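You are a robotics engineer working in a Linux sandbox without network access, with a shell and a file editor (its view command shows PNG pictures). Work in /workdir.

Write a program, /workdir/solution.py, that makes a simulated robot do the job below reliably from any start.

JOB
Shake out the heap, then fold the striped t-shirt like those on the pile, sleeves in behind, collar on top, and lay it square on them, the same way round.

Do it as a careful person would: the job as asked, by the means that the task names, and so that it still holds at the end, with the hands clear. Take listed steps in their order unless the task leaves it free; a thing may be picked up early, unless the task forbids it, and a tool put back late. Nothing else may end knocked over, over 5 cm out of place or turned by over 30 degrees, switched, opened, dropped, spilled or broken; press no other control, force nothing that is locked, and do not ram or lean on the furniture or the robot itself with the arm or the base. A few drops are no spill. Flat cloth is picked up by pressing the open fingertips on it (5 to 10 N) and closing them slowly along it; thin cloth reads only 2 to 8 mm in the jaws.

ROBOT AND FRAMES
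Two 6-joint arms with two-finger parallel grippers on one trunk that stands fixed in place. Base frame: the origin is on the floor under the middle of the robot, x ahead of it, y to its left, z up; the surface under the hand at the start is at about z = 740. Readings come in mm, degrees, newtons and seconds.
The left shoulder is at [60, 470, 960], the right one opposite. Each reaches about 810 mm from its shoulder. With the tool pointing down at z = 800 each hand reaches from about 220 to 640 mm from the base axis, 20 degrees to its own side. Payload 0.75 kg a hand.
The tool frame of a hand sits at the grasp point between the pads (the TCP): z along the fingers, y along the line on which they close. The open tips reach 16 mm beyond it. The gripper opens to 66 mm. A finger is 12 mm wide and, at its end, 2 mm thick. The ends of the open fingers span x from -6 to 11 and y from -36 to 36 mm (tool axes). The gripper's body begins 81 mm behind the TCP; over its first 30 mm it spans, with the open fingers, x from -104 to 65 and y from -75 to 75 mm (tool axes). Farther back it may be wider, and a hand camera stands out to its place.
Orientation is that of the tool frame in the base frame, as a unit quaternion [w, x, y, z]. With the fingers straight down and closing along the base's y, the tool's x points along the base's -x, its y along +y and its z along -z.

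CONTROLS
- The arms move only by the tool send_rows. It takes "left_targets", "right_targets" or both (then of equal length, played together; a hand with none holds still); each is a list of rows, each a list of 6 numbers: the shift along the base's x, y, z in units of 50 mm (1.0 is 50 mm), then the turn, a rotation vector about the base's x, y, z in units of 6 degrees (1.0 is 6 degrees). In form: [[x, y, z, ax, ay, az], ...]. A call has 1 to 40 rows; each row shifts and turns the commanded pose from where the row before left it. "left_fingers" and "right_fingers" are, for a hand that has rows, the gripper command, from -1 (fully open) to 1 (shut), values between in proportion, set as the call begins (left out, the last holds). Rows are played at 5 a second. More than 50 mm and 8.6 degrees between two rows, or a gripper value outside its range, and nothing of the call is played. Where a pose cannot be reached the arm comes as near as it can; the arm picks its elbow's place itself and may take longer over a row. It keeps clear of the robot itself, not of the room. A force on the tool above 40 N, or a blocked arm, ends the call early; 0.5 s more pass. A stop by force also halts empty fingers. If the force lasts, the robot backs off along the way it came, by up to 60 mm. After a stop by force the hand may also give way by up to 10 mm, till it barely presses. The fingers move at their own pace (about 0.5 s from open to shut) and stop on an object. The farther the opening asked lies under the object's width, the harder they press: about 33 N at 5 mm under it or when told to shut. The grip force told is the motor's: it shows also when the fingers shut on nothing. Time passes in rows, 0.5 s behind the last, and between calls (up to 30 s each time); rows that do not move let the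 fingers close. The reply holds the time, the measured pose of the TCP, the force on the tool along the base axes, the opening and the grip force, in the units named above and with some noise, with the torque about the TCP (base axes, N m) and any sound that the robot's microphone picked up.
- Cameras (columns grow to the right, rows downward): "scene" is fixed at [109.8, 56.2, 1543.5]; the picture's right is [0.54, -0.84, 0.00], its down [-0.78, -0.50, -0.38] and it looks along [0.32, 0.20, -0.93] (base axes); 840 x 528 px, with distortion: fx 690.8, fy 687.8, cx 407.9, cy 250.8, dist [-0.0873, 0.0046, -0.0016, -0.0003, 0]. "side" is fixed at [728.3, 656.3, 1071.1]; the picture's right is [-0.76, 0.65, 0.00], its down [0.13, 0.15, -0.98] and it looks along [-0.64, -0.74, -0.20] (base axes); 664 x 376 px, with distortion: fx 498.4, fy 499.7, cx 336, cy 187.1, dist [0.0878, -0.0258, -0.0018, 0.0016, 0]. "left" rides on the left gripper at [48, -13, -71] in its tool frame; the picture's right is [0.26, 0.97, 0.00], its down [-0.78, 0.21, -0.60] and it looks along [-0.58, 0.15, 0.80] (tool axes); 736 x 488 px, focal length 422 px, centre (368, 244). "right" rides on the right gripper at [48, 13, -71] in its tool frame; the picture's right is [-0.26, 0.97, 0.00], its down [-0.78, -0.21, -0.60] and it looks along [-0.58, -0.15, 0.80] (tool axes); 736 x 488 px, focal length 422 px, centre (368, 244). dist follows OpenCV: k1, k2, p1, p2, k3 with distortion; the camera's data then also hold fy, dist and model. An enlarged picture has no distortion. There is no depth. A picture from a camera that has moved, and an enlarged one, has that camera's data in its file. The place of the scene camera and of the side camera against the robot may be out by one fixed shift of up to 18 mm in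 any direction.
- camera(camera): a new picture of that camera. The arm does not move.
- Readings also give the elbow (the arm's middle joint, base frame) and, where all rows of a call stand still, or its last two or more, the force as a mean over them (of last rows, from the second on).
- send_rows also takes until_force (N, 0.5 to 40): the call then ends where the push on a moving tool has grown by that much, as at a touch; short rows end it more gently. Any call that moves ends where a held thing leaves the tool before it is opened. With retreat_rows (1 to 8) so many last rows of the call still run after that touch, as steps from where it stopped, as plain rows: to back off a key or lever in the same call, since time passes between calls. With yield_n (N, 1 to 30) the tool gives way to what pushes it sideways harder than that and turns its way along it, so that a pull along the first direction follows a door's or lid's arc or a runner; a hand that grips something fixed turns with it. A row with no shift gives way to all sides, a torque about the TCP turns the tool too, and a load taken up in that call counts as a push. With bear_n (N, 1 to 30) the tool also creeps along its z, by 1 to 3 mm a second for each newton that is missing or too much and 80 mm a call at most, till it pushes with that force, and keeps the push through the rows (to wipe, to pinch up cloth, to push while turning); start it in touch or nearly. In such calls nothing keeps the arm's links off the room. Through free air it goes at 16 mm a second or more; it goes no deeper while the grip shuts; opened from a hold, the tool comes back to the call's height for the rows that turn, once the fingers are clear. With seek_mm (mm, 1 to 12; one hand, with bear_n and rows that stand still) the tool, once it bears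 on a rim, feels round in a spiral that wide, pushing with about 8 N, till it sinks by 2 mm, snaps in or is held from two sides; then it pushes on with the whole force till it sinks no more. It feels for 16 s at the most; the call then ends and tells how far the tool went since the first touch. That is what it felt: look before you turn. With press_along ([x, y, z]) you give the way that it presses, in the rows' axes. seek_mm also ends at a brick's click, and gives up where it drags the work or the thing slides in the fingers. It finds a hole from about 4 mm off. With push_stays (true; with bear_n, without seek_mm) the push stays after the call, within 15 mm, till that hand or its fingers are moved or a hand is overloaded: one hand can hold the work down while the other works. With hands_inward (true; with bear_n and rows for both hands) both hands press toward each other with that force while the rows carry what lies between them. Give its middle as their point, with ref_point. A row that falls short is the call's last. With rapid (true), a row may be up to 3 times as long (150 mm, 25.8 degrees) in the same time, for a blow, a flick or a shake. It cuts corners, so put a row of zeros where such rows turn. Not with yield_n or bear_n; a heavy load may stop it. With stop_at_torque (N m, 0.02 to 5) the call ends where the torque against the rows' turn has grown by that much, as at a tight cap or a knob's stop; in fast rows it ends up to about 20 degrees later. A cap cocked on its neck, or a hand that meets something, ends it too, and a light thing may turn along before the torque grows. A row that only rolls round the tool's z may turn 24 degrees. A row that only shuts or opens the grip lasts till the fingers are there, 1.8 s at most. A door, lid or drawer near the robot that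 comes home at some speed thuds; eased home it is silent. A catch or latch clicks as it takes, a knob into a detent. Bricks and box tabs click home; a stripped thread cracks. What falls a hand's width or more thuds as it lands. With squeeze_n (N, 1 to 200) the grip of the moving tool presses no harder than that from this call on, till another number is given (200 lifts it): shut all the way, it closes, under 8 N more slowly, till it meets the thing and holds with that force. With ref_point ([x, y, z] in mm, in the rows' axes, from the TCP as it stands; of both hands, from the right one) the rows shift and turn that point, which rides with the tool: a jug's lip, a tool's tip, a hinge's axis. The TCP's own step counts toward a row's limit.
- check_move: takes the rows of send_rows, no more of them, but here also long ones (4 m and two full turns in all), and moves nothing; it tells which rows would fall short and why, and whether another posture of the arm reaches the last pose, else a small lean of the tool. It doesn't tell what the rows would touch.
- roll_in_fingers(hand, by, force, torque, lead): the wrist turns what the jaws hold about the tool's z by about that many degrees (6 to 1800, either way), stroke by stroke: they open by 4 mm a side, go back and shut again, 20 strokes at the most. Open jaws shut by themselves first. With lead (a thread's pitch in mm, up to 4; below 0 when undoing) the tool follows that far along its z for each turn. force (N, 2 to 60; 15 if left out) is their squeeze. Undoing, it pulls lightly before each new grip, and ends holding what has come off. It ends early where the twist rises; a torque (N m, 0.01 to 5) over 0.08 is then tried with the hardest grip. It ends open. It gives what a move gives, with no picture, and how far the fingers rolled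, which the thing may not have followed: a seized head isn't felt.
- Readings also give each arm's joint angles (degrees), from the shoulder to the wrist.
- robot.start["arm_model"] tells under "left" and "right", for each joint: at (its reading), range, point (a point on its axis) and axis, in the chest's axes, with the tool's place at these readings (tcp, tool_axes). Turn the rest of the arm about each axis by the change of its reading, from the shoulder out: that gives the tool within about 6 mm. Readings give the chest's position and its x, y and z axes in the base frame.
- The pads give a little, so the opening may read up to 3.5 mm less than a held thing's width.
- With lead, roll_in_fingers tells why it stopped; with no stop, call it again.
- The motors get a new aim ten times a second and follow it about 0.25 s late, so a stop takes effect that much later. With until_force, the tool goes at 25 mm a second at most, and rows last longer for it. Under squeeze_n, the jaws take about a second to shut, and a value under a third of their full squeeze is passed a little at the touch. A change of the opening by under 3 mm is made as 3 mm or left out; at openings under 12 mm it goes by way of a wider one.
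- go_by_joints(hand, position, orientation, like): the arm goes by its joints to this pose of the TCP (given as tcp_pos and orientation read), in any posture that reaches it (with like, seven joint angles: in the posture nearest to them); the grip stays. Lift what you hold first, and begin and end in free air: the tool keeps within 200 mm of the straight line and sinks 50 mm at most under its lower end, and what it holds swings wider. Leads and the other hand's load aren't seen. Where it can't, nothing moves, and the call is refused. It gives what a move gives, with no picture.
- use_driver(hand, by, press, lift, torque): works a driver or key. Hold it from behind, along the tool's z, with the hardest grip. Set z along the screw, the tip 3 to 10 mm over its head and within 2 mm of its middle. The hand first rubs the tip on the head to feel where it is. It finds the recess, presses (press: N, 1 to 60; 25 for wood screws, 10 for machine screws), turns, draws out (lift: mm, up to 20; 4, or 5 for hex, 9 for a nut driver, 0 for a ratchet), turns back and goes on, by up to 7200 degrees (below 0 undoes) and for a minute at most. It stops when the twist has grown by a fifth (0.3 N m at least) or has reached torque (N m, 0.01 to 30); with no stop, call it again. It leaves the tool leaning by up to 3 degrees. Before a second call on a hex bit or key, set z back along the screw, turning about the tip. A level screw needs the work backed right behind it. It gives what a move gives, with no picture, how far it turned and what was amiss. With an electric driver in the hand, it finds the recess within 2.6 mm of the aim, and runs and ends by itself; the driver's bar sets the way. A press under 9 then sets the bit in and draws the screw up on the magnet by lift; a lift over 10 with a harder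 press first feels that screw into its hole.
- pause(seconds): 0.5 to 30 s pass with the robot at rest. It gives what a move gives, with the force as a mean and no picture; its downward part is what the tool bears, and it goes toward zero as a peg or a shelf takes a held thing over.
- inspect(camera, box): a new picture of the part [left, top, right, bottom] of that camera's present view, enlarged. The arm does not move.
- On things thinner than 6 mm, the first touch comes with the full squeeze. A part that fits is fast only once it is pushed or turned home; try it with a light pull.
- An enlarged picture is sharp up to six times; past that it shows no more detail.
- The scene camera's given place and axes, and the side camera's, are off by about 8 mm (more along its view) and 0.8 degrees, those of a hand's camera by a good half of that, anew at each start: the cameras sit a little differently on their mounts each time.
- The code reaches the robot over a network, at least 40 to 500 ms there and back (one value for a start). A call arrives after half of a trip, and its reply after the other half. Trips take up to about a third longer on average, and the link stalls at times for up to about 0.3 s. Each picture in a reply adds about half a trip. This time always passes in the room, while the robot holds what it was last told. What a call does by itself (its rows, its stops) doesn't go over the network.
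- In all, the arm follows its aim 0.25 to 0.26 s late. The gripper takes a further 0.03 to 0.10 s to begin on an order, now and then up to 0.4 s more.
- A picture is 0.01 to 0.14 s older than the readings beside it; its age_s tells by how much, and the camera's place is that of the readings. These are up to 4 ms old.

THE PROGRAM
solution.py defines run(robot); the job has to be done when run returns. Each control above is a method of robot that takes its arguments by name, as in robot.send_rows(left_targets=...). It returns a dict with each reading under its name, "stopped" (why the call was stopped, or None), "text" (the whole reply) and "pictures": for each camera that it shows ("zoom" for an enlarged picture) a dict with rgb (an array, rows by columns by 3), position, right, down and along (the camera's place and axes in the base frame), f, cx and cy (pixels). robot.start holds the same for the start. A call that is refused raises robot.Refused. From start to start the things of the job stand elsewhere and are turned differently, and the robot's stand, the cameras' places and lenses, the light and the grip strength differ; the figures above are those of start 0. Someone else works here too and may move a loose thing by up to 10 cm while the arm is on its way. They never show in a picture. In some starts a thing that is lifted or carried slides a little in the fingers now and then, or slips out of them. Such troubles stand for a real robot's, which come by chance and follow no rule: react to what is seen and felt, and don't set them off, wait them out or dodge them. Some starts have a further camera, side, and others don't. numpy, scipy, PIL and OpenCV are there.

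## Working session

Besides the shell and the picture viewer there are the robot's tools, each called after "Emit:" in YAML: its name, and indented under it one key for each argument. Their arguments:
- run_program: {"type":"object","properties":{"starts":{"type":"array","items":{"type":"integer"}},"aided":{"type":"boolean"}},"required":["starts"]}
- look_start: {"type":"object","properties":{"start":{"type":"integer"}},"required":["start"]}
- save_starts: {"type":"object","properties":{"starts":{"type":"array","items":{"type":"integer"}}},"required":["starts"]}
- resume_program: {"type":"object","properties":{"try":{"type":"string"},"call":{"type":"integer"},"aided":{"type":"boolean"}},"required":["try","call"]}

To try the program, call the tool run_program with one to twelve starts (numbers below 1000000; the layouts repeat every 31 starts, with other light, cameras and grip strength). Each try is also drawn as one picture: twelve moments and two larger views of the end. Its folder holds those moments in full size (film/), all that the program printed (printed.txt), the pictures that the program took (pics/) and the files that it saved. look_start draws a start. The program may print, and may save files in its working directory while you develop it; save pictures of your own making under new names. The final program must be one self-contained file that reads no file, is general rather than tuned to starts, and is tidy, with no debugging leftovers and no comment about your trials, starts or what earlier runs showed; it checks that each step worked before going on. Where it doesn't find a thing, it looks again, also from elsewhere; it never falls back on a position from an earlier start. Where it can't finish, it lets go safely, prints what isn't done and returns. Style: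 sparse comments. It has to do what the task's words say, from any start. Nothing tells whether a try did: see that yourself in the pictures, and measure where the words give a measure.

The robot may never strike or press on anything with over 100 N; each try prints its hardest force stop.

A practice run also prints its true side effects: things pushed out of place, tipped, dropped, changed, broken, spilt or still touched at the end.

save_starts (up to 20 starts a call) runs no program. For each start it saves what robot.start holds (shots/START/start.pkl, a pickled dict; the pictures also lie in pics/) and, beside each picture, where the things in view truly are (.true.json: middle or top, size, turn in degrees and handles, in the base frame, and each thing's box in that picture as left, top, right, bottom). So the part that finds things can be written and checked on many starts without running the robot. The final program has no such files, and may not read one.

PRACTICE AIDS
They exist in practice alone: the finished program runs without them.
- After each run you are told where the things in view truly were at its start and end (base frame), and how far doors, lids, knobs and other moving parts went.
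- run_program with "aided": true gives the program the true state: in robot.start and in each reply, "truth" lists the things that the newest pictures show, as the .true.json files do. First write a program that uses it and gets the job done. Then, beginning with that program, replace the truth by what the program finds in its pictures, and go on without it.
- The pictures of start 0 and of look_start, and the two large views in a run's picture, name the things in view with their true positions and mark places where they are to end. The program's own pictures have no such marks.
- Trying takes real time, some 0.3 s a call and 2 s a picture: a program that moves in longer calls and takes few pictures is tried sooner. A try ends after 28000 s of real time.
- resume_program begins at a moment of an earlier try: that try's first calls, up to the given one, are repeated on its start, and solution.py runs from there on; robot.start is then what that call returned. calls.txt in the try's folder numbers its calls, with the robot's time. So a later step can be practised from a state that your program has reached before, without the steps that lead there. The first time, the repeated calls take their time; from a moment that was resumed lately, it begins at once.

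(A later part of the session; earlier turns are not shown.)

Emit:
run_program:
  starts: [2,5,6,8,9,10,13,17,20,21,22,28]
  aided: true

```text
start 2: the program ran to its end; ended at 151 s after 72 calls; force stops 1, the hardest at 40 N; side effects: none; picture: runs/019_start2/film.png
truly, at the start (base frame, mm): striped t-shirt middle [472.0, 54.0, 772.0], its own corners (two of the hem, then the upper outer ends) [[396.0, 77.0, 741.0], [467.0, 59.0, 741.0], [485.0, -56.0, 741.0], [447.0, 145.0, 741.0]], the middle of its top edge [543.0, 4.0, 745.0], 20% lying open; yo-yo middle [240.0, -320.0, 755.0], turned 90.0 degrees; folded red t-shirt middle [311.0, 448.0, 801.0], turned -84.0 degrees; folded grey t-shirt middle [318.0, 449.0, 780.0], turned -83.0 degrees; folded yellow t-shirt middle [314.0, 448.0, 759.0], turned -85.0 degrees; t-shirt board middle [315.0, 447.0, 744.0], turned -84.0 degrees
truly, at the end (base frame, mm): striped t-shirt middle [338.0, -1.0, 760.0], its own corners (two of the hem, then the upper outer ends) [[270.0, 42.0, 742.0], [283.0, -62.0, 741.0], [317.0, -36.0, 749.0], [305.0, 12.0, 768.0]], the middle of its top edge [475.0, 7.0, 746.0], 27% lying open; yo-yo middle [240.0, -320.0, 755.0], turned 90.0 degrees; green shorts middle [423.0, -419.0, 768.0], its own corners (two of the hem, then the upper outer ends) [[377.0, -402.0, 741.0], [404.0, -511.0, 741.0], [454.0, -472.0, 743.0], [471.0, -435.0, 741.0]], the middle of its top edge [543.0, -430.0, 756.0], 25% lying open; folded grey t-shirt middle [318.0, 449.0, 780.0], turned -83.0 degrees; folded yellow t-shirt middle [314.0, 448.0, 759.0], turned -85.0 degrees; t-shirt board middle [315.0, 447.0, 744.0], turned -84.0 degrees; folded red t-shirt middle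 [311.0, 448.0, 801.0], turned -84.0 degrees; whistle middle [213.0, -441.0, 749.0], turned -98.0 degrees
EXC <run_path>.Trouble: a move was cut short (stopped in row 20 (left hand): the force on the tool passed its limit at 40 N (the readings are from after the stop); the commanded pose is now the measured one)

start 5: the program ran to its end; ended at 159 s after 74 calls; force stops 1, the hardest at 40 N; side effects: none; picture: runs/019_start5/film.png
truly, at the start (base frame, mm): striped t-shirt middle [445.0, -12.0, 772.0], its own corners (two of the hem, then the upper outer ends) [[366.0, -1.0, 741.0], [439.0, -8.0, 741.0], [474.0, -119.0, 741.0], [406.0, 74.0, 741.0]], the middle of its top edge [522.0, -51.0, 745.0], 20% lying open; folded red t-shirt middle [372.0, 438.0, 801.0], turned -95.0 degrees; yo-yo middle [240.0, -320.0, 755.0], turned 90.0 degrees; folded grey t-shirt middle [375.0, 429.0, 780.0], turned -94.0 degrees; folded yellow t-shirt middle [375.0, 438.0, 759.0], turned -96.0 degrees; t-shirt board middle [375.0, 437.0, 744.0], turned -95.0 degrees; green shorts middle [423.0, -419.0, 768.0], its own corners (two of the hem, then the upper outer ends) [[377.0, -402.0, 741.0], [404.0, -511.0, 741.0], [454.0, -472.0, 743.0], [471.0, -435.0, 741.0]], the middle of its top edge [543.0, -430.0, 756.0], 25% lying open
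truly, at the end (base frame, mm): striped t-shirt middle [344.0, 0.0, 759.0], its own corners (two of the hem, then the upper outer ends) [[262.0, 68.0, 743.0], [246.0, -15.0, 742.0], [357.0, -65.0, 741.0], [331.0, 58.0, 764.0]], the middle of its top edge [491.0, 4.0, 742.0], 32% lying open; yo-yo middle [240.0, -320.0, 755.0], turned 90.0 degrees; green shorts middle [423.0, -419.0, 768.0], its own corners (two of the hem, then the upper outer ends) [[377.0, -402.0, 741.0], [404.0, -511.0, 741.0], [454.0, -472.0, 743.0], [471.0, -435.0, 741.0]], the middle of its top edge [543.0, -430.0, 756.0], 25% lying open; folded grey t-shirt middle [375.0, 429.0, 780.0], turned -94.0 degrees; folded yellow t-shirt middle [375.0, 438.0, 759.0], turned -96.0 degrees; t-shirt board middle [375.0, 437.0, 744.0], turned -95.0 degrees; folded red t-shirt middle [372.0, 438.0, 801.0], turned -95.0 degrees
EXC <run_path>.Trouble: a move was cut short (stopped in row 21 (right hand): the force on the tool passed its limit at 40 N (the readings are from after the stop); the commanded pose is now the measured one)

start 6: the program ran to its end; ended at 133 s after 59 calls; force stops 1, the hardest at 40 N; side effects: kid tee is still touched; picture: runs/019_start6/film.png
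truly, at the start (base frame, mm): striped t-shirt middle [483.0, -6.0, 772.0], its own corners (two of the hem, then the upper outer ends) [[404.0, -3.0, 741.0], [477.0, -2.0, 741.0], [522.0, -109.0, 741.0], [436.0, 76.0, 741.0]], the middle of its top edge [564.0, -37.0, 745.0], 21% lying open; folded red t-shirt middle [387.0, 466.0, 801.0], turned -73.0 degrees; folded grey t-shirt middle [393.0, 464.0, 780.0], turned -72.0 degrees; folded yellow t-shirt middle [390.0, 467.0, 759.0], turned -74.0 degrees; t-shirt board middle [391.0, 466.0, 744.0], turned -73.0 degrees; green shorts middle [423.0, -419.0, 768.0], its own corners (two of the hem, then the upper outer ends) [[377.0, -402.0, 741.0], [404.0, -511.0, 741.0], [454.0, -472.0, 743.0], [471.0, -435.0, 741.0]], the middle of its top edge [543.0, -430.0, 756.0], 25% lying open; whistle middle [213.0, -441.0, 749.0], turned -98.0 degrees
truly, at the end (base frame, mm): striped t-shirt middle [335.0, -19.0, 756.0], its own corners (two of the hem, then the upper outer ends) [[240.0, 12.0, 742.0], [277.0, -58.0, 741.0], [384.0, -92.0, 741.0], [365.0, 10.0, 749.0]], the middle of its top edge [464.0, -25.0, 742.0], 28% lying open; yo-yo middle [240.0, -320.0, 755.0], turned 90.0 degrees; green shorts middle [423.0, -419.0, 768.0], its own corners (two of the hem, then the upper outer ends) [[377.0, -402.0, 741.0], [404.0, -511.0, 741.0], [454.0, -472.0, 743.0], [471.0, -435.0, 741.0]], the middle of its top edge [543.0, -430.0, 756.0], 25% lying open; folded grey t-shirt middle [393.0, 464.0, 780.0], turned -72.0 degrees; folded red t-shirt middle [387.0, 466.0, 801.0], turned -73.0 degrees; folded yellow t-shirt middle [390.0, 467.0, 759.0], turned -74.0 degrees; t-shirt board middle [391.0, 466.0, 744.0],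 turned -73.0 degrees; whistle middle [213.0, -441.0, 749.0], turned -98.0 degrees
EXC <run_path>.Trouble: a move was cut short (stopped in row 21 (left hand): the force on the tool passed its limit at 40 N (the readings are from after the stop); the commanded pose is now the measured one)

start 8: the program ran to its end; ended at 180 s after 75 calls; force stops 1, the hardest at 40 N; side effects: none; picture: runs/019_start8/film.png
truly, at the start (base frame, mm): striped t-shirt middle [454.0, 79.0, 772.0], its own corners (two of the hem, then the upper outer ends) [[376.0, 64.0, 741.0], [447.0, 81.0, 741.0], [515.0, -13.0, 741.0], [390.0, 148.0, 741.0]], the middle of its top edge [540.0, 66.0, 745.0], 20% lying open; folded red t-shirt middle [320.0, 440.0, 801.0], turned -88.0 degrees; folded grey t-shirt middle [327.0, 438.0, 780.0], turned -87.0 degrees; yo-yo middle [240.0, -320.0, 755.0], turned 90.0 degrees; folded yellow t-shirt middle [323.0, 440.0, 759.0], turned -89.0 degrees; t-shirt board middle [323.0, 439.0, 744.0], turned -88.0 degrees; green shorts middle [423.0, -419.0, 768.0], its own corners (two of the hem, then the upper outer ends) [[377.0, -402.0, 741.0], [404.0, -511.0, 741.0], [454.0, -472.0, 743.0], [471.0, -435.0, 741.0]], the middle of its top edge [543.0, -430.0, 756.0], 25% lying open; whistle middle [213.0, -441.0, 749.0], turned -98.0 degrees
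truly, at the end (base frame, mm): striped t-shirt middle [344.0, 4.0, 758.0], its own corners (two of the hem, then the upper outer ends) [[273.0, 65.0, 742.0], [268.0, -4.0, 742.0], [327.0, -31.0, 763.0], [343.0, 56.0, 754.0]], the middle of its top edge [483.0, -3.0, 742.0], 31% lying open; yo-yo middle [240.0, -320.0, 755.0], turned 90.0 degrees; green shorts middle [423.0, -419.0, 768.0], its own corners (two of the hem, then the upper outer ends) [[377.0, -402.0, 741.0], [404.0, -511.0, 741.0], [454.0, -472.0, 743.0], [471.0, -435.0, 741.0]], the middle of its top edge [543.0, -430.0, 756.0], 25% lying open; folded grey t-shirt middle [327.0, 438.0, 780.0], turned -87.0 degrees; folded yellow t-shirt middle [323.0, 440.0, 759.0], turned -89.0 degrees; t-shirt board middle [323.0, 439.0, 744.0], turned -88.0 degrees; folded red t-shirt middle [320.0, 440.0, 801.0], turned -88.0 degrees; whistle middle [213.0, -441.0, 749.0], turned -98.0 degrees
EXC <run_path>.Trouble: a move was cut short (stopped in row 21 (left hand): the force on the tool passed its limit at 40 N (the readings are from after the stop); the commanded pose is now the measured one)

start 9: the program ran to its end; ended at 152 s after 59 calls; force stops 1, the hardest at 40 N; side effects: none; picture: runs/019_start9/film.png
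truly, at the start (base frame, mm): striped t-shirt middle [412.0, 65.0, 772.0], its own corners (two of the hem, then the upper outer ends) [[333.0, 72.0, 741.0], [406.0, 70.0, 741.0], [447.0, -40.0, 741.0], [369.0, 149.0, 741.0]], the middle of its top edge [492.0, 30.0, 745.0], 20% lying open; yo-yo middle [240.0, -320.0, 755.0], turned 90.0 degrees; green shorts middle [423.0, -419.0, 768.0], its own corners (two of the hem, then the upper outer ends) [[378.0, -402.0, 741.0], [404.0, -511.0, 741.0], [454.0, -472.0, 743.0], [471.0, -435.0, 741.0]], the middle of its top edge [543.0, -429.0, 756.0], 25% lying open; folded red t-shirt middle [342.0, 409.0, 801.0], turned -99.0 degrees; folded grey t-shirt middle [345.0, 398.0, 780.0], turned -98.0 degrees; folded yellow t-shirt middle [345.0, 409.0, 759.0], turned -100.0 degrees; whistle middle [213.0, -441.0, 749.0], turned -98.0 degrees; t-shirt board middle [346.0, 408.0, 744.0], turned -99.0 degrees
truly, at the end (base frame, mm): striped t-shirt middle [349.0, -17.0, 757.0], its own corners (two of the hem, then the upper outer ends) [[299.0, 12.0, 742.0], [337.0, -58.0, 741.0], [386.0, -80.0, 759.0], [382.0, 12.0, 747.0]], the middle of its top edge [475.0, -30.0, 742.0], 28% lying open; yo-yo middle [240.0, -320.0, 755.0], turned 90.0 degrees; green shorts middle [423.0, -419.0, 768.0], its own corners (two of the hem, then the upper outer ends) [[378.0, -402.0, 741.0], [404.0, -511.0, 741.0], [454.0, -472.0, 743.0], [471.0, -435.0, 741.0]], the middle of its top edge [543.0, -429.0, 756.0], 25% lying open; folded grey t-shirt middle [345.0, 398.0, 780.0], turned -98.0 degrees; folded yellow t-shirt middle [345.0, 409.0, 759.0], turned -100.0 degrees; t-shirt board middle [346.0, 408.0, 744.0], turned -99.0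 degrees; folded red t-shirt middle [342.0, 409.0, 801.0], turned -99.0 degrees; whistle middle [213.0, -441.0, 749.0], turned -98.0 degrees
EXC <run_path>.Trouble: a move was cut short (stopped in row 20 (left hand): the force on the tool passed its limit at 40 N (the readings are from after the stop); the commanded pose is now the measured one)

start 10: the program ran to its end; ended at 126 s after 59 calls; force stops 1, the hardest at 40 N; side effects: none; picture: runs/019_start10/film.png
truly, at the start (base frame, mm): striped t-shirt middle [376.0, 78.0, 772.0], its own corners (two of the hem, then the upper outer ends) [[297.0, 77.0, 741.0], [370.0, 82.0, 741.0], [422.0, -22.0, 741.0], [324.0, 157.0, 741.0]], the middle of its top edge [459.0, 52.0, 745.0], 20% lying open; folded red t-shirt middle [379.0, 439.0, 801.0], turned -78.0 degrees; folded grey t-shirt middle [386.0, 441.0, 780.0], turned -78.0 degrees; folded yellow t-shirt middle [382.0, 440.0, 759.0], turned -79.0 degrees; t-shirt board middle [383.0, 439.0, 744.0], turned -78.0 degrees; yo-yo middle [240.0, -320.0, 755.0], turned 90.0 degrees; green shorts middle [423.0, -419.0, 768.0], its own corners (two of the hem, then the upper outer ends) [[377.0, -402.0, 741.0], [404.0, -511.0, 741.0], [454.0, -472.0, 743.0], [471.0, -435.0, 741.0]], the middle of its top edge [543.0, -430.0, 756.0], 25% lying open
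truly, at the end (base frame, mm): striped t-shirt middle [343.0, -19.0, 759.0], its own corners (two of the hem, then the upper outer ends) [[289.0, -1.0, 742.0], [312.0, -96.0, 742.0], [383.0, -91.0, 744.0], [370.0, -1.0, 741.0]], the middle of its top edge [468.0, -18.0, 742.0], 27% lying open; yo-yo middle [240.0, -320.0, 755.0], turned 90.0 degrees; green shorts middle [423.0, -419.0, 768.0], its own corners (two of the hem, then the upper outer ends) [[377.0, -402.0, 741.0], [404.0, -511.0, 741.0], [454.0, -472.0, 743.0], [471.0, -435.0, 741.0]], the middle of its top edge [543.0, -430.0, 756.0], 25% lying open; folded grey t-shirt middle [386.0, 441.0, 780.0], turned -78.0 degrees; folded yellow t-shirt middle [382.0, 440.0, 759.0], turned -79.0 degrees; folded red t-shirt middle [379.0, 439.0, 801.0], turned -78.0 degrees; t-shirt board middle [383.0, 439.0, 744.0], turned -78.0 degrees; whistle middle [213.0, -441.0, 749.0], turned -98.0 degrees
EXC <run_path>.Trouble: a move was cut short (stopped in row 20 (left hand): the force on the tool passed its limit at 40 N (the readings are from after the stop); the commanded pose is now the measured one)

start 13: the program ran to its end; ended at 162 s after 59 calls; force stops 1, the hardest at 40 N; side effects: none; picture: runs/019_start13/film.png
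truly, at the start (base frame, mm): striped t-shirt middle [441.0, 90.0, 772.0], its own corners (two of the hem, then the upper outer ends) [[362.0, 100.0, 741.0], [435.0, 95.0, 741.0], [471.0, -16.0, 741.0], [401.0, 176.0, 741.0]], the middle of its top edge [519.0, 52.0, 745.0], 21% lying open; folded red t-shirt middle [357.0, 420.0, 801.0], turned -79.0 degrees; folded grey t-shirt middle [364.0, 421.0, 780.0], turned -78.0 degrees; folded yellow t-shirt middle [360.0, 420.0, 759.0], turned -79.0 degrees; t-shirt board middle [361.0, 419.0, 744.0], turned -79.0 degrees; yo-yo middle [240.0, -320.0, 755.0], turned 90.0 degrees; green shorts middle [423.0, -419.0, 768.0], its own corners (two of the hem, then the upper outer ends) [[378.0, -402.0, 741.0], [404.0, -511.0, 741.0], [454.0, -472.0, 743.0], [471.0, -435.0, 741.0]], the middle of its top edge [543.0, -429.0, 756.0], 25% lying open; whistle middle [213.0, -441.0, 749.0], turned -98.0 degrees
truly, at the end (base frame, mm): striped t-shirt middle [365.0, -10.0, 759.0], its own corners (two of the hem, then the upper outer ends) [[325.0, 36.0, 741.0], [376.0, -59.0, 741.0], [414.0, -88.0, 765.0], [393.0, 30.0, 762.0]], the middle of its top edge [479.0, 6.0, 742.0], 27% lying open; yo-yo middle [240.0, -320.0, 755.0], turned 90.0 degrees; green shorts middle [423.0, -419.0, 768.0], its own corners (two of the hem, then the upper outer ends) [[378.0, -402.0, 741.0], [404.0, -511.0, 741.0], [454.0, -472.0, 743.0], [471.0, -435.0, 741.0]], the middle of its top edge [543.0, -429.0, 756.0], 25% lying open; folded grey t-shirt middle [364.0, 421.0, 780.0], turned -78.0 degrees; folded yellow t-shirt middle [360.0, 420.0, 759.0], turned -79.0 degrees; t-shirt board middle [361.0, 419.0, 744.0], turned -79.0 degrees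; folded red t-shirt middle [357.0, 420.0, 801.0], turned -79.0 degrees; whistle middle [213.0, -441.0, 749.0], turned -98.0 degrees
EXC <run_path>.Trouble: a move was cut short (stopped in row 20 (left hand): the force on the tool passed its limit at 40 N (the readings are from after the stop); the commanded pose is now the measured one)

start 17: the program ran to its end; ended at 177 s after 86 calls; force stops 0; side effects: none; picture: runs/019_start17/film.png
truly, at the start (base frame, mm): striped t-shirt middle [416.0, -12.0, 772.0], its own corners (two of the hem, then the upper outer ends) [[337.0, -6.0, 741.0], [410.0, -8.0, 741.0], [452.0, -117.0, 741.0], [373.0, 72.0, 741.0]], the middle of its top edge [496.0, -46.0, 745.0], 21% lying open; yo-yo middle [240.0, -320.0, 755.0], turned 90.0 degrees; green shorts middle [423.0, -419.0, 768.0], its own corners (two of the hem, then the upper outer ends) [[377.0, -402.0, 741.0], [404.0, -511.0, 741.0], [454.0, -472.0, 743.0], [471.0, -435.0, 741.0]], the middle of its top edge [543.0, -430.0, 756.0], 25% lying open; whistle middle [213.0, -441.0, 749.0], turned -98.0 degrees
truly, at the end (base frame, mm): striped t-shirt middle [375.0, 3.0, 757.0], its own corners (two of the hem, then the upper outer ends) [[358.0, 16.0, 741.0], [390.0, -57.0, 741.0], [348.0, -73.0, 761.0], [365.0, 82.0, 768.0]], the middle of its top edge [500.0, -8.0, 742.0], 34% lying open; folded red t-shirt middle [383.0, 444.0, 801.0], turned -62.0 degrees; folded grey t-shirt middle [388.0, 437.0, 780.0], turned -61.0 degrees; folded yellow t-shirt middle [386.0, 445.0, 759.0], turned -63.0 degrees; green shorts middle [423.0, -419.0, 768.0], its own corners (two of the hem, then the upper outer ends) [[377.0, -402.0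, 741.0], [404.0, -511.0, 741.0], [454.0, -472.0, 743.0], [471.0, -435.0, 741.0]], the middle of its top edge [543.0, -430.0, 756.0], 25% lying open; t-shirt board middle [387.0, 445.0, 744.0], turned -62.0 degrees; whistle middle [213.0, -441.0, 749.0], turned -98.0 degrees; yo-yo middle [240.0, -320.0, 755.0], turned 90.0 degrees

start 20: the program ran to its end; ended at 113 s after 47 calls; force stops 1, the hardest at 40 N; side effects: none; picture: runs/019_start20/film.png
truly, at the start (base frame, mm): striped t-shirt middle [371.0, 9.0, 772.0], its own corners (two of the hem, then the upper outer ends) [[292.0, 14.0, 741.0], [365.0, 13.0, 741.0], [408.0, -95.0, 741.0], [326.0, 92.0, 741.0]], the middle of its top edge [452.0, -24.0, 745.0], 20% lying open; yo-yo middle [240.0, -320.0, 755.0], turned 90.0 degrees; folded red t-shirt middle [396.0, 425.0, 801.0], turned -99.0 degrees; green shorts middle [423.0, -419.0, 768.0], its own corners (two of the hem, then the upper outer ends) [[377.0, -402.0, 741.0], [404.0, -511.0, 741.0], [454.0, -472.0, 743.0], [471.0, -435.0, 741.0]], the middle of its top edge [543.0, -430.0, 756.0], 25% lying open; folded grey t-shirt middle [399.0, 414.0, 780.0], turned -99.0 degrees; folded yellow t-shirt middle [399.0, 425.0, 759.0], turned -100.0 degrees; whistle middle [213.0, -441.0, 749.0], turned -98.0 degrees; t-shirt board middle [399.0, 424.0, 744.0], turned -99.0 degrees
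truly, at the end (base frame, mm): striped t-shirt middle [427.0, -8.0, 751.0], its own corners (two of the hem, then the upper outer ends) [[207.0, 32.0, 745.0], [236.0, -20.0, 747.0], [501.0, -50.0, 746.0], [512.0, 38.0, 749.0]], the middle of its top edge [620.0, -13.0, 760.0], 50% lying open; yo-yo middle [240.0, -320.0, 755.0], turned 90.0 degrees; green shorts middle [423.0, -419.0, 768.0], its own corners (two of the hem, then the upper outer ends) [[377.0, -402.0, 741.0], [404.0, -511.0, 741.0], [454.0, -472.0, 743.0], [471.0, -435.0, 741.0]], the middle of its top edge [543.0, -430.0, 756.0], 25% lying open; folded grey t-shirt middle [399.0, 414.0, 780.0], turned -99.0 degrees; folded yellow t-shirt middle [399.0, 425.0, 759.0], turned -100.0 degrees; t-shirt board middle [399.0, 424.0, 744.0], turned -99.0 degrees; folded red t-shirt middle [396.0, 425.0, 801.0], turned -99.0 degrees; whistle middle [213.0, -441.0, 749.0], turned -98.0 degrees
EXC <run_path>.Trouble: a move was cut short (stopped in row 20 (left hand): the force on the tool passed its limit at 40 N (the readings are from after the stop); the commanded pose is now the measured one)

start 21: the program ran to its end; ended at 104 s after 47 calls; force stops 1, the hardest at 40 N; side effects: kid tee is still touched; picture: runs/019_start21/film.png
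truly, at the start (base frame, mm): striped t-shirt middle [421.0, -4.0, 772.0], its own corners (two of the hem, then the upper outer ends) [[343.0, -18.0, 741.0], [414.0, -2.0, 741.0], [481.0, -97.0, 741.0], [358.0, 66.0, 741.0]], the middle of its top edge [507.0, -17.0, 745.0], 21% lying open; yo-yo middle [240.0, -320.0, 755.0], turned 90.0 degrees; folded red t-shirt middle [380.0, 468.0, 801.0], turned -120.0 degrees; folded grey t-shirt middle [379.0, 466.0, 780.0], turned -120.0 degrees; green shorts middle [423.0, -419.0, 768.0], its own corners (two of the hem, then the upper outer ends) [[377.0, -402.0, 741.0], [404.0, -511.0, 741.0], [454.0, -472.0, 743.0], [471.0, -435.0, 741.0]], the middle of its top edge [543.0, -430.0, 756.0], 25% lying open; folded yellow t-shirt middle [382.0, 467.0, 759.0], turned -121.0 degrees; t-shirt board middle [382.0, 465.0, 744.0], turned -120.0 degrees; whistle middle [213.0, -441.0, 749.0], turned -98.0 degrees
truly, at the end (base frame, mm): striped t-shirt middle [430.0, -9.0, 750.0], its own corners (two of the hem, then the upper outer ends) [[210.0, 25.0, 743.0], [215.0, -70.0, 742.0], [531.0, -67.0, 749.0], [533.0, 21.0, 746.0]], the middle of its top edge [625.0, -11.0, 758.0], 52% lying open; yo-yo middle [240.0, -320.0, 755.0], turned 90.0 degrees; green shorts middle [423.0, -419.0, 768.0], its own corners (two of the hem, then the upper outer ends) [[377.0, -402.0, 741.0], [404.0, -511.0, 741.0], [454.0, -472.0, 743.0], [471.0, -435.0, 741.0]], the middle of its top edge [543.0, -430.0, 756.0], 25% lying open; folded grey t-shirt middle [379.0, 466.0, 780.0], turned -120.0 degrees; folded yellow t-shirt middle [382.0, 467.0, 759.0], turned -121.0 degrees; t-shirt board middle [382.0, 465.0, 744.0], turned -120.0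 degrees; folded red t-shirt middle [380.0, 468.0, 801.0], turned -120.0 degrees; whistle middle [213.0, -441.0, 749.0], turned -98.0 degrees
EXC <run_path>.Trouble: a move was cut short (stopped in row 20 (right hand): the force on the tool passed its limit at 40 N (the readings are from after the stop); the commanded pose is now the measured one)

start 22: the program ran to its end; ended at 121 s after 47 calls; force stops 1, the hardest at 40 N; side effects: none; picture: runs/019_start22/film.png
truly, at the start (base frame, mm): striped t-shirt middle [437.0, 51.0, 772.0], its own corners (two of the hem, then the upper outer ends) [[361.0, 74.0, 741.0], [432.0, 56.0, 741.0], [449.0, -59.0, 741.0], [412.0, 142.0, 741.0]], the middle of its top edge [508.0, 0.0, 745.0], 21% lying open; yo-yo middle [240.0, -320.0, 755.0], turned 90.0 degrees; folded red t-shirt middle [334.0, 426.0, 801.0], turned -64.0 degrees; folded grey t-shirt middle [339.0, 419.0, 780.0], turned -63.0 degrees; folded yellow t-shirt middle [336.0, 427.0, 759.0], turned -65.0 degrees; green shorts middle [423.0, -419.0, 768.0], its own corners (two of the hem, then the upper outer ends) [[377.0, -402.0, 741.0], [404.0, -511.0, 741.0], [454.0, -472.0, 743.0], [471.0, -435.0, 741.0]], the middle of its top edge [543.0, -430.0, 756.0], 25% lying open; t-shirt board middle [337.0, 427.0, 744.0], turned -64.0 degrees; whistle middle [213.0, -441.0, 749.0], turned -98.0 degrees
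truly, at the end (base frame, mm): striped t-shirt middle [430.0, -5.0, 750.0], its own corners (two of the hem, then the upper outer ends) [[217.0, 36.0, 742.0], [220.0, -44.0, 748.0], [536.0, -68.0, 741.0], [521.0, 21.0, 746.0]], the middle of its top edge [622.0, -31.0, 743.0], 49% lying open; yo-yo middle [240.0, -320.0, 755.0], turned 90.0 degrees; folded grey t-shirt middle [339.0, 419.0, 780.0], turned -63.0 degrees; folded yellow t-shirt middle [336.0, 427.0, 759.0], turned -65.0 degrees; folded red t-shirt middle [334.0, 426.0, 801.0], turned -64.0 degrees; t-shirt board middle [337.0, 427.0, 744.0], turned -64.0 degrees; green shorts middle [423.0, -419.0, 768.0], its own corners (two of the hem, then the upper outer ends) [[377.0, -402.0, 741.0], [404.0, -511.0, 741.0], [454.0, -472.0, 743.0], [471.0, -435.0, 741.0]], the middle of its top edge [543.0, -430.0, 756.0], 25% lying open; whistle middle [213.0, -441.0, 749.0], turned -98.0 degrees
EXC <run_path>.Trouble: a move was cut short (stopped in row 20 (left hand): the force on the tool passed its limit at 40 N (the readings are from after the stop); the commanded pose is now the measured one)

start 28: the program ran to its end; ended at 140 s after 61 calls; force stops 1, the hardest at 40 N; side effects: kid tee is still touched; picture: runs/019_start28/film.png
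truly, at the start (base frame, mm): striped t-shirt middle [456.0, -15.0, 772.0], its own corners (two of the hem, then the upper outer ends) [[377.0, -16.0, 741.0], [450.0, -11.0, 741.0], [501.0, -115.0, 741.0], [405.0, 65.0, 741.0]], the middle of its top edge [539.0, -41.0, 745.0], 21% lying open; yo-yo middle [240.0, -320.0, 755.0], turned 90.0 degrees; folded red t-shirt middle [333.0, 418.0, 801.0], turned -61.0 degrees; green shorts middle [423.0, -419.0, 768.0], its own corners (two of the hem, then the upper outer ends) [[378.0, -402.0, 741.0], [404.0, -511.0, 741.0], [454.0, -472.0, 743.0], [471.0, -435.0, 741.0]], the middle of its top edge [543.0, -429.0, 756.0], 25% lying open; folded grey t-shirt middle [338.0, 412.0, 780.0], turned -60.0 degrees; folded yellow t-shirt middle [335.0, 419.0, 759.0], turned -62.0 degrees; whistle middle [213.0, -441.0, 749.0], turned -98.0 degrees; t-shirt board middle [336.0, 419.0, 744.0], turned -61.0 degrees
truly, at the end (base frame, mm): striped t-shirt middle [372.0, 7.0, 757.0], its own corners (two of the hem, then the upper outer ends) [[317.0, 60.0, 742.0], [309.0, -30.0, 742.0], [405.0, -45.0, 741.0], [408.0, 41.0, 752.0]], the middle of its top edge [509.0, -3.0, 742.0], 31% lying open; yo-yo middle [240.0, -320.0, 755.0], turned 90.0 degrees; folded grey t-shirt middle [338.0, 412.0, 780.0], turned -60.0 degrees; folded yellow t-shirt middle [335.0, 420.0, 759.0], turned -62.0 degrees; folded red t-shirt middle [333.0, 418.0, 801.0], turned -61.0 degrees; t-shirt board middle [336.0, 419.0, 744.0], turned -61.0 degrees; green shorts middle [423.0, -419.0, 768.0], its own corners (two of the hem, then the upper outer ends) [[378.0, -402.0, 741.0], [404.0, -511.0, 741.0], [454.0, -472.0, 743.0], [471.0, -435.0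, 741.0]], the middle of its top edge [543.0, -429.0, 756.0], 25% lying open; whistle middle [213.0, -441.0, 749.0], turned -98.0 degrees
EXC <run_path>.Trouble: a move was cut short (stopped in row 21 (right hand): the force on the tool passed its limit at 40 N (the readings are from after the stop); the commanded pose is now the measured one)
```

```bash
cd /workdir; for s in 2 5 8 13 17 20 28; do echo == $s; grep -A1 -E "^(far|peeled|crossed|in|grasped|over|placed|moved|again|!!) " runs/019_start$s/log.txt | grep -v '^--' | grep -v stopped| sed -e 's/ t=[0-9.]* real=[0-9]*//' | paste - - | cut -c1-250; done | head -70; SC=0.4 python3 dev/show2.py 019 2,5,8,9,13,17,28,10 strip,far:side,crossed,moved 2
```

```text
== 2
far l:[635.  54. 823.] e[-5.  0. -2.] F[-17.  10.   5.] w5.9 r:[635. -58. 822.] e[-5.  1. -3.] F[-17.  -8.   3.] w6.8	    hem [462.  45. 742.] [483. -62. 741.] slv [577. -55. 741.] [554.  29. 753.] neck [682.  -8. 742.] 0.27 840.0
peeled l:[276.  53. 764.] e[1. 0. 4.] F[ 4. -4.  1.] w5.7 r:[278. -61. 763.] e[ 3. -1.  3.] F[4. 3. 3.] w6.7	    hem [271.  40. 741.] [282. -60. 741.] slv [379. -55. 741.] [355.  28. 742.] neck [466.   2. 742.] 0.26 787.0
crossed l:[ 330.  552. 1086.] e[-0. -8.  6.] F[-8. -3. -8.] w25.6 r:[ 328. -557. 1085.] e[-2.  3.  5.] F[-9.  2. -8.] w25.6	    hem [271.  41. 741.] [283. -62. 741.] slv [379. -55. 741.] [355.  28. 741.] neck [468.   2. 742.] 0.27 790.0
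in l:[431.  57. 752.] e[3. 4. 7.] F[-14.  16.   8.] w50.4 r:[428. -66. 751.] e[ 1. -5.  6.] F[-12. -15.   8.] w50.2	    hem [271.  41. 741.] [283. -62. 741.] slv [379. -55. 741.] [355.  28. 741.] neck [468.   1. 742.] 0.27 790.0
grasped l:[428.  53. 750.] e[-1.  0.  5.] F[-11.  10.   4.] w4.4 r:[424. -62. 749.] e[-3. -0.  4.] F[-4. -2.  6.] w3.4	    hem [271.  41. 741.] [283. -62. 741.] slv [378. -52. 741.] [356.  28. 741.] neck [464.   3. 743.] 0.24 790.0
over l:[310.  61. 945.] e[ 2. -4. -5.] F[ 11. -11.  -4.] w4.0 r:[308. -62. 945.] e[ 0.  3. -5.] F[11. 13. -5.] w3.4	    hem [269.  42. 742.] [283. -62. 742.] slv [306. -28. 811.] [302.   3. 834.] neck [337.   8. 923.] 0.14 952.0
placed l:[446.  62. 766.] e[-6. -5.  5.] F[-9. -0.  6.] w4.0 r:[444. -62. 766.] e[-8.  4.  5.] F[-10.  -2.   5.] w3.4	    hem [270.  42. 742.] [283. -62. 741.] slv [318. -36. 749.] [308.  12. 769.] neck [472.   8. 743.] 0.26 805.0
moved l:[ 331.  556. 1076.] e[ 1. -4. -4.] F[ 2.  0. -7.] w34.0 r:[ 335. -556. 1080.] e[5. 4. 0.] F[ 2.  0. -7.] w33.4	    hem [270.  42. 742.] [283. -62. 741.] slv [317. -36. 749.] [305.  12. 768.] neck [475.   7. 746.] 0.27 803.0
!! l:[439.  59. 762.] e[ 6. 16. 10.] F[ 5. -5. -1.] w56.0 r:[437. -55. 760.] e[  2. -12.   7.] F[11. 11. -4.] w54.3	
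== 5
far l:[641.  49. 823.] e[-3. -0. -2.] F[-15.   8.   4.] w3.2 r:[631. -62. 822.] e[-4.  1. -3.] F[-27. -14.   2.] w3.2	    hem [467.  44. 746.] [471. -48. 742.] slv [ 632. -104.  750.] [592.  42. 749.] neck [722.  17. 742.] 0.33 841.0
peeled l:[278.  87. 757.] e[-2.  7. -3.] F[ 7. -8. -5.] w3.2 r:[271. -32. 767.] e[ 0. -0.  7.] F[4. 4. 4.] w3.2	    hem [264.  69. 742.] [246. -15. 742.] slv [384. -83. 749.] [364.  51. 753.] neck [475.  16. 742.] 0.28 786.0
crossed l:[ 331.  560. 1085.] e[1. 0. 5.] F[-9. -3. -7.] w26.2 r:[ 328. -558. 1087.] e[-2.  2.  7.] F[-10.   4.  -9.] w26.2	    hem [263.  68. 742.] [246. -15. 742.] slv [384. -84. 748.] [366.  51. 752.] neck [477.  16. 742.] 0.29 792.0
in l:[428.  81. 757.] e[0. 8. 4.] F[-10.  13.  11.] w56.4 r:[420. -37. 760.] e[-0. -6.  8.] F[-12. -14.   7.] w56.7	    hem [263.  68. 742.] [246. -15. 742.] slv [384. -84. 748.] [366.  51. 752.] neck [477.  16. 742.] 0.28 792.0
grasped l:[426.  78. 749.] e[-2.  1.  5.] F[-3.  0.  5.] w4.3 r:[418. -33. 752.] e[-2.  2.  8.] F[4. 2. 3.] w5.1	    hem [263.  68. 742.] [246. -15. 742.] slv [383. -84. 749.] [367.  51. 751.] neck [475.  17. 742.] 0.28 791.0
over l:[306.  66. 941.] e[-2. -2. -9.] F[ 10. -14.  -5.] w4.3 r:[305. -63. 947.] e[-3.  4. -4.] F[ 9. 16. -4.] w5.1	    hem [262.  68. 742.] [246. -15. 742.] slv [322. -50. 856.] [303.  51. 818.] neck [352.   0. 942.] 0.15 962.0
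placed l:[443.  65. 766.] e[-9. -4.  5.] F[-9.  1.  7.] w4.3 r:[441. -64. 766.] e[-11.   5.   5.] F[-8.  0.  6.] w5.1	    hem [263.  68. 743.] [246. -15. 742.] slv [357. -64. 741.] [332.  58. 764.] neck [489.  -1. 762.] 0.32 797.0
moved l:[ 334.  558. 1076.] e[ 4. -2. -4.] F[ 2. -0. -7.] w34.3 r:[ 331. -556. 1081.] e[1. 4. 1.] F[ 0.  0. -8.] w34.0	    hem [262.  68. 743.] [246. -15. 742.] slv [357. -65. 741.] [331.  58. 764.] neck [491.   4. 742.] 0.32 796.0
!! l:[452.  65. 763.] e[ 3. 16.  4.] F[10. -9. -2.] w61.3 r:[441. -66. 767.] e[  1. -20.   7.] F[ 8.  8. -2.] w61.6	
== 8
far l:[632.  30. 847.] e[-4. -0. -3.] F[-7.  4.  3.] w3.4 r:[613. -81. 846.] e[-6. -1. -4.] F[-21. -12.   0.] w6.5	    hem [481.  36. 742.] [462. -47. 742.] slv [ 559. -103.  742.] [598.  26. 741.] neck [705. -33. 742.] 0.31 865.0
peeled l:[285.  81. 766.] e[ 1. -1.  6.] F[ 4. -3.  3.] w3.4 r:[270. -29. 767.] e[ 2. -1.  7.] F[3. 4. 5.] w6.5	    hem [274.  66. 742.] [269.  -4. 741.] slv [368. -73. 741.] [379.  52. 741.] neck [465.  12. 742.] 0.27 785.0
crossed l:[ 326.  555. 1081.] e[-4. -5.  1.] F[-10.  -3. -10.] w26.4 r:[ 328. -556. 1082.] e[-2.  4.  2.] F[-10.   4. -10.] w26.4	    hem [273.  66. 742.] [269.  -4. 742.] slv [368. -73. 741.] [379.  52. 741.] neck [466.  12. 742.] 0.27 789.0
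in l:[440.  87. 751.] e[3. 9. 6.] F[-17.  20.  14.] w51.3 r:[423. -58. 749.] e[ 0. -6.  4.] F[-14. -16.   7.] w50.9	    hem [273.  66. 742.] [269.  -4. 742.] slv [368. -73. 741.] [379.  52. 741.] neck [466.  12. 742.] 0.27 789.0
grasped l:[434.  80. 747.] e[-3.  1.  2.] F[-8.  7.  6.] w4.8 r:[420. -54. 747.] e[-3. -2.  2.] F[-8. -7.  4.] w3.3	    hem [274.  66. 742.] [269.  -4. 742.] slv [368. -73. 741.] [379.  52. 741.] neck [463.  18. 742.] 0.26 789.0
over l:[307.  69. 943.] e[-1. -3. -7.] F[12. -8. -4.] w4.3 r:[310. -71. 945.] e[ 2.  1. -6.] F[10. 11. -4.] w3.3	    hem [273.  65. 742.] [268.  -4. 742.] slv [327. -24. 818.] [343.  44. 839.] neck [344.   7. 937.] 0.16 962.0
placed l:[444.  71. 763.] e[-8. -2.  2.] F[-10.   5.   6.] w4.3 r:[446. -74. 763.] e[-6. -0.  2.] F[-11.  -6.   6.] w3.3	    hem [273.  65. 742.] [269.  -4. 742.] slv [327. -31. 763.] [344.  56. 754.] neck [479.   7. 759.] 0.31 791.0
moved l:[ 332.  555. 1071.] e[ 2. -5. -9.] F[  0.  -1. -10.] w34.4 r:[ 332. -558. 1075.] e[ 2.  2. -5.] F[-0.  1. -9.] w34.4	    hem [273.  65. 742.] [268.  -4. 742.] slv [327. -31. 763.] [343.  56. 754.] neck [483.  -3. 742.] 0.31 791.0
!! l:[458.  81. 766.] e[ 5. 34.  7.] F[-3. -1. -1.] w61.9 r:[437. -83. 763.] e[ -3. -26.   3.] F[11. 11. -4.] w61.3	
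== 13
far l:[605.  40. 879.] e[-6.  1. -6.] F[-25.  15.  -0.] w5.5 r:[602. -74. 883.] e[-7. -1. -2.] F[-26. -14.  -2.] w6.7	    hem [482.  18. 742.] [515. -78. 742.] slv [ 574. -102.  774.] [573.   5. 770.] neck [664. -42. 742.] 0.25 907.0
peeled l:[299.  47. 768.] e[2. 0. 8.] F[ 4. -4.  5.] w5.4 r:[294. -63. 770.] e[ 0.  1. 10.] F[2. 3. 5.] w6.7	    hem [326.  36. 741.] [377. -59. 741.] slv [413. -87. 766.] [391.  30. 763.] neck [477.   6. 742.] 0.25 792.0
crossed l:[ 330.  556. 1084.] e[ 0. -4.  4.] F[-9. -4. -8.] w26.4 r:[ 327. -555. 1086.] e[-3.  5.  6.] F[-10.   4.  -8.] w25.7	    hem [325.  36. 741.] [376. -59. 741.] slv [414. -88. 765.] [393.  30. 762.] neck [479.   6. 742.] 0.27 792.0
!! l:[440.  76. 761.] e[ 3. 18.  8.] F[ 7. -6. -2.] w56.4 r:[443. -78. 752.] e[ -3. -15.  -1.] F[10.  8. -4.] w55.7	
== 17
far l:[607.  45. 881.] e[-4.  1. -4.] F[-6.  4.  3.] w4.3 r:[606. -67. 884.] e[-3.  1. -1.] F[5. 4. 4.] w4.1	    hem [495.  20. 742.] [527. -61. 742.] slv [567. -34. 758.] [596.  40. 782.] neck [675. -22. 742.] 0.24 908.0
peeled l:[296.  52. 765.] e[0. 4. 5.] F[ 4. -3.  4.] w4.1 r:[297. -62. 768.] e[3. 2. 8.] F[3. 2. 5.] w4.1	    hem [359.  14. 741.] [396. -58. 741.] slv [418. -33. 745.] [404.  48. 767.] neck [496.   4. 742.] 0.27 790.0
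crossed l:[ 328.  554. 1081.] e[-2. -6.  1.] F[-9. -3. -9.] w26.1 r:[ 328. -555. 1084.] e[-2.  5.  4.] F[-9.  4. -9.] w26.1	    hem [359.  14. 741.] [396. -58. 741.] slv [418. -33. 744.] [406.  47. 767.] neck [496.   4. 742.] 0.28 785.0
in l:[445.  57. 760.] e[-4.  7.  1.] F[-10.   9.   6.] w62.3 r:[456. -53. 762.] e[-3. -1.  2.] F[-13.  -9.   5.] w62.1	    hem [359.  14. 741.] [396. -58. 741.] slv [418. -33. 744.] [406.  47. 767.] neck [496.   3. 742.] 0.27 785.0
grasped l:[445.  56. 750.] e[-4.  4.  0.] F[-2.  2.  5.] w3.4 r:[456. -53. 753.] e[-4.  2.  3.] F[-7. -4.  5.] w3.6	    hem [359.  14. 741.] [396. -58. 741.] slv [418. -33. 744.] [407.  45. 767.] neck [496.   1. 742.] 0.27 785.0
over l:[307.  72. 942.] e[-1.  0. -9.] F[ 10. -14.  -4.] w3.4 r:[308. -69. 946.] e[ 0.  3. -5.] F[11. 13. -5.] w3.6	    hem [358.  15. 742.] [390. -58. 741.] slv [330. -53. 821.] [331.  81. 840.] neck [348.  -1. 954.] 0.2 968.0
placed l:[441.  70. 764.] e[-11.  -3.   4.] F[-9.  2.  6.] w3.4 r:[443. -68. 767.] e[-9.  5.  6.] F[-10.  -3.   6.] w3.6	    hem [358.  15. 742.] [391. -58. 741.] slv [330. -48. 749.] [341.  78. 763.] neck [483.  -1. 774.] 0.29 799.0
moved l:[ 329.  559. 1074.] e[-1. -1. -6.] F[ 1. -0. -7.] w34.4 r:[ 331. -557. 1078.] e[ 1.  3. -2.] F[ 0.  1. -8.] w33.7	    hem [358.  15. 742.] [391. -58. 741.] slv [330. -48. 749.] [341.  79. 763.] neck [484.   1. 742.] 0.29 797.0
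in l:[441.  59. 760.] e[-5.  5.  0.] F[-10.   9.   7.] w62.5 r:[447. -54. 763.] e[-4. -2.  3.] F[-12.  -9.   5.] w61.6	    hem [358.  15. 742.] [391. -58. 741.] slv [330. -48. 749.] [341.  79. 763.] neck [484.   1. 742.] 0.29 797.0
grasped l:[439.  60. 749.] e[-7.  3. -0.] F[-11.   7.   6.] w3.4 r:[446. -54. 751.] e[-4.  0.  1.] F[-11.  -7.   6.] w3.2	    hem [358.  15. 742.] [391. -58. 741.] slv [330. -48. 749.] [342.  78. 763.] neck [483.   1. 742.] 0.29 797.0
over l:[325.  70. 943.] e[-3. -2. -8.] F[ 12. -12.  -6.] w3.4 r:[326. -68. 947.] e[-2.  4. -3.] F[13. 12. -3.] w3.2	    hem [358.  16. 742.] [390. -57. 742.] slv [344. -79. 832.] [347.  74. 856.] neck [361.  -2. 949.] 0.2 970.0
placed l:[460.  71. 764.] e[-12.  -2.   3.] F[-11.   2.   6.] w3.4 r:[463. -65. 765.] e[-9.  8.  4.] F[-12.  -1.   6.] w3.2	    hem [358.  16. 742.] [390. -57. 741.] slv [349. -73. 761.] [366.  82. 768.] neck [497.   0. 767.] 0.33 795.0
again l:[ 330.  560. 1074.] e[-0. -0. -6.] F[ 0. -0. -8.] w34.4 r:[ 331. -555. 1077.] e[ 1.  5. -3.] F[-0.  1. -9.] w34.4	    hem [358.  16. 741.] [390. -57. 741.] slv [348. -73. 761.] [365.  82. 768.] neck [500.  -8. 742.] 0.34 789.0
== 20
!! l:[406.  81. 759.] e[-0. 29.  5.] F[ 5. -6. -2.] w49.8 r:[406. -89. 760.] e[ -0. -23.   6.] F[ 8.  9. -3.] w49.0	
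== 28
in l:[417.  86. 758.] e[-3.  5.  3.] F[-8. 10.  8.] w49.7 r:[421. -46. 761.] e[ 3. -7.  7.] F[-12. -18.  14.] w50.6	    hem [211.  49. 742.] [212. -27. 742.] slv [537. -48. 741.] [524.  44. 750.] neck [623.  -1. 742.] 0.5 771.0
grasped l:[417.  84. 748.] e[-2.  1.  3.] F[-2.  2.  5.] w2.2 r:[416. -43. 748.] e[-3. -0.  3.] F[-6. -4.  6.] w4.0	    hem [212.  49. 742.] [213. -28. 742.] slv [535. -48. 741.] [524.  44. 750.] neck [623.  -1. 742.] 0.49 771.0
far l:[624.  89. 861.] e[-7. -1. -4.] F[-23.   8.   4.] w2.2 r:[625. -46. 863.] e[-5.  4. -2.] F[-27. -12.   5.] w3.8	    hem [465.  65. 742.] [473. -33. 742.] slv [557. -28. 742.] [593.  53. 754.] neck [687. -16. 742.] 0.3 872.0
peeled l:[297.  91. 772.] e[2. 0. 7.] F[ 3. -2.  6.] w2.2 r:[296. -46. 773.] e[2. 2. 8.] F[4. 4. 5.] w3.8	    hem [318.  60. 742.] [309. -29. 741.] slv [405. -44. 741.] [407.  42. 753.] neck [509.  -3. 742.] 0.31 790.0
crossed l:[ 326.  554. 1083.] e[-4. -6.  3.] F[-9. -3. -8.] w30.1 r:[ 329. -554. 1086.] e[-1.  6.  6.] F[-10.   4. -10.] w29.9	    hem [317.  59. 742.] [309. -30. 742.] slv [405. -45. 741.] [408.  41. 752.] neck [509.  -3. 742.] 0.31 790.0
!! l:[462.  76. 762.] e[-2.  7.  2.] F[ 12. -12.  -4.] w60.7 r:[469. -60. 767.] e[  5. -16.   7.] F[ 4.  4. -2.] w61.6	
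```

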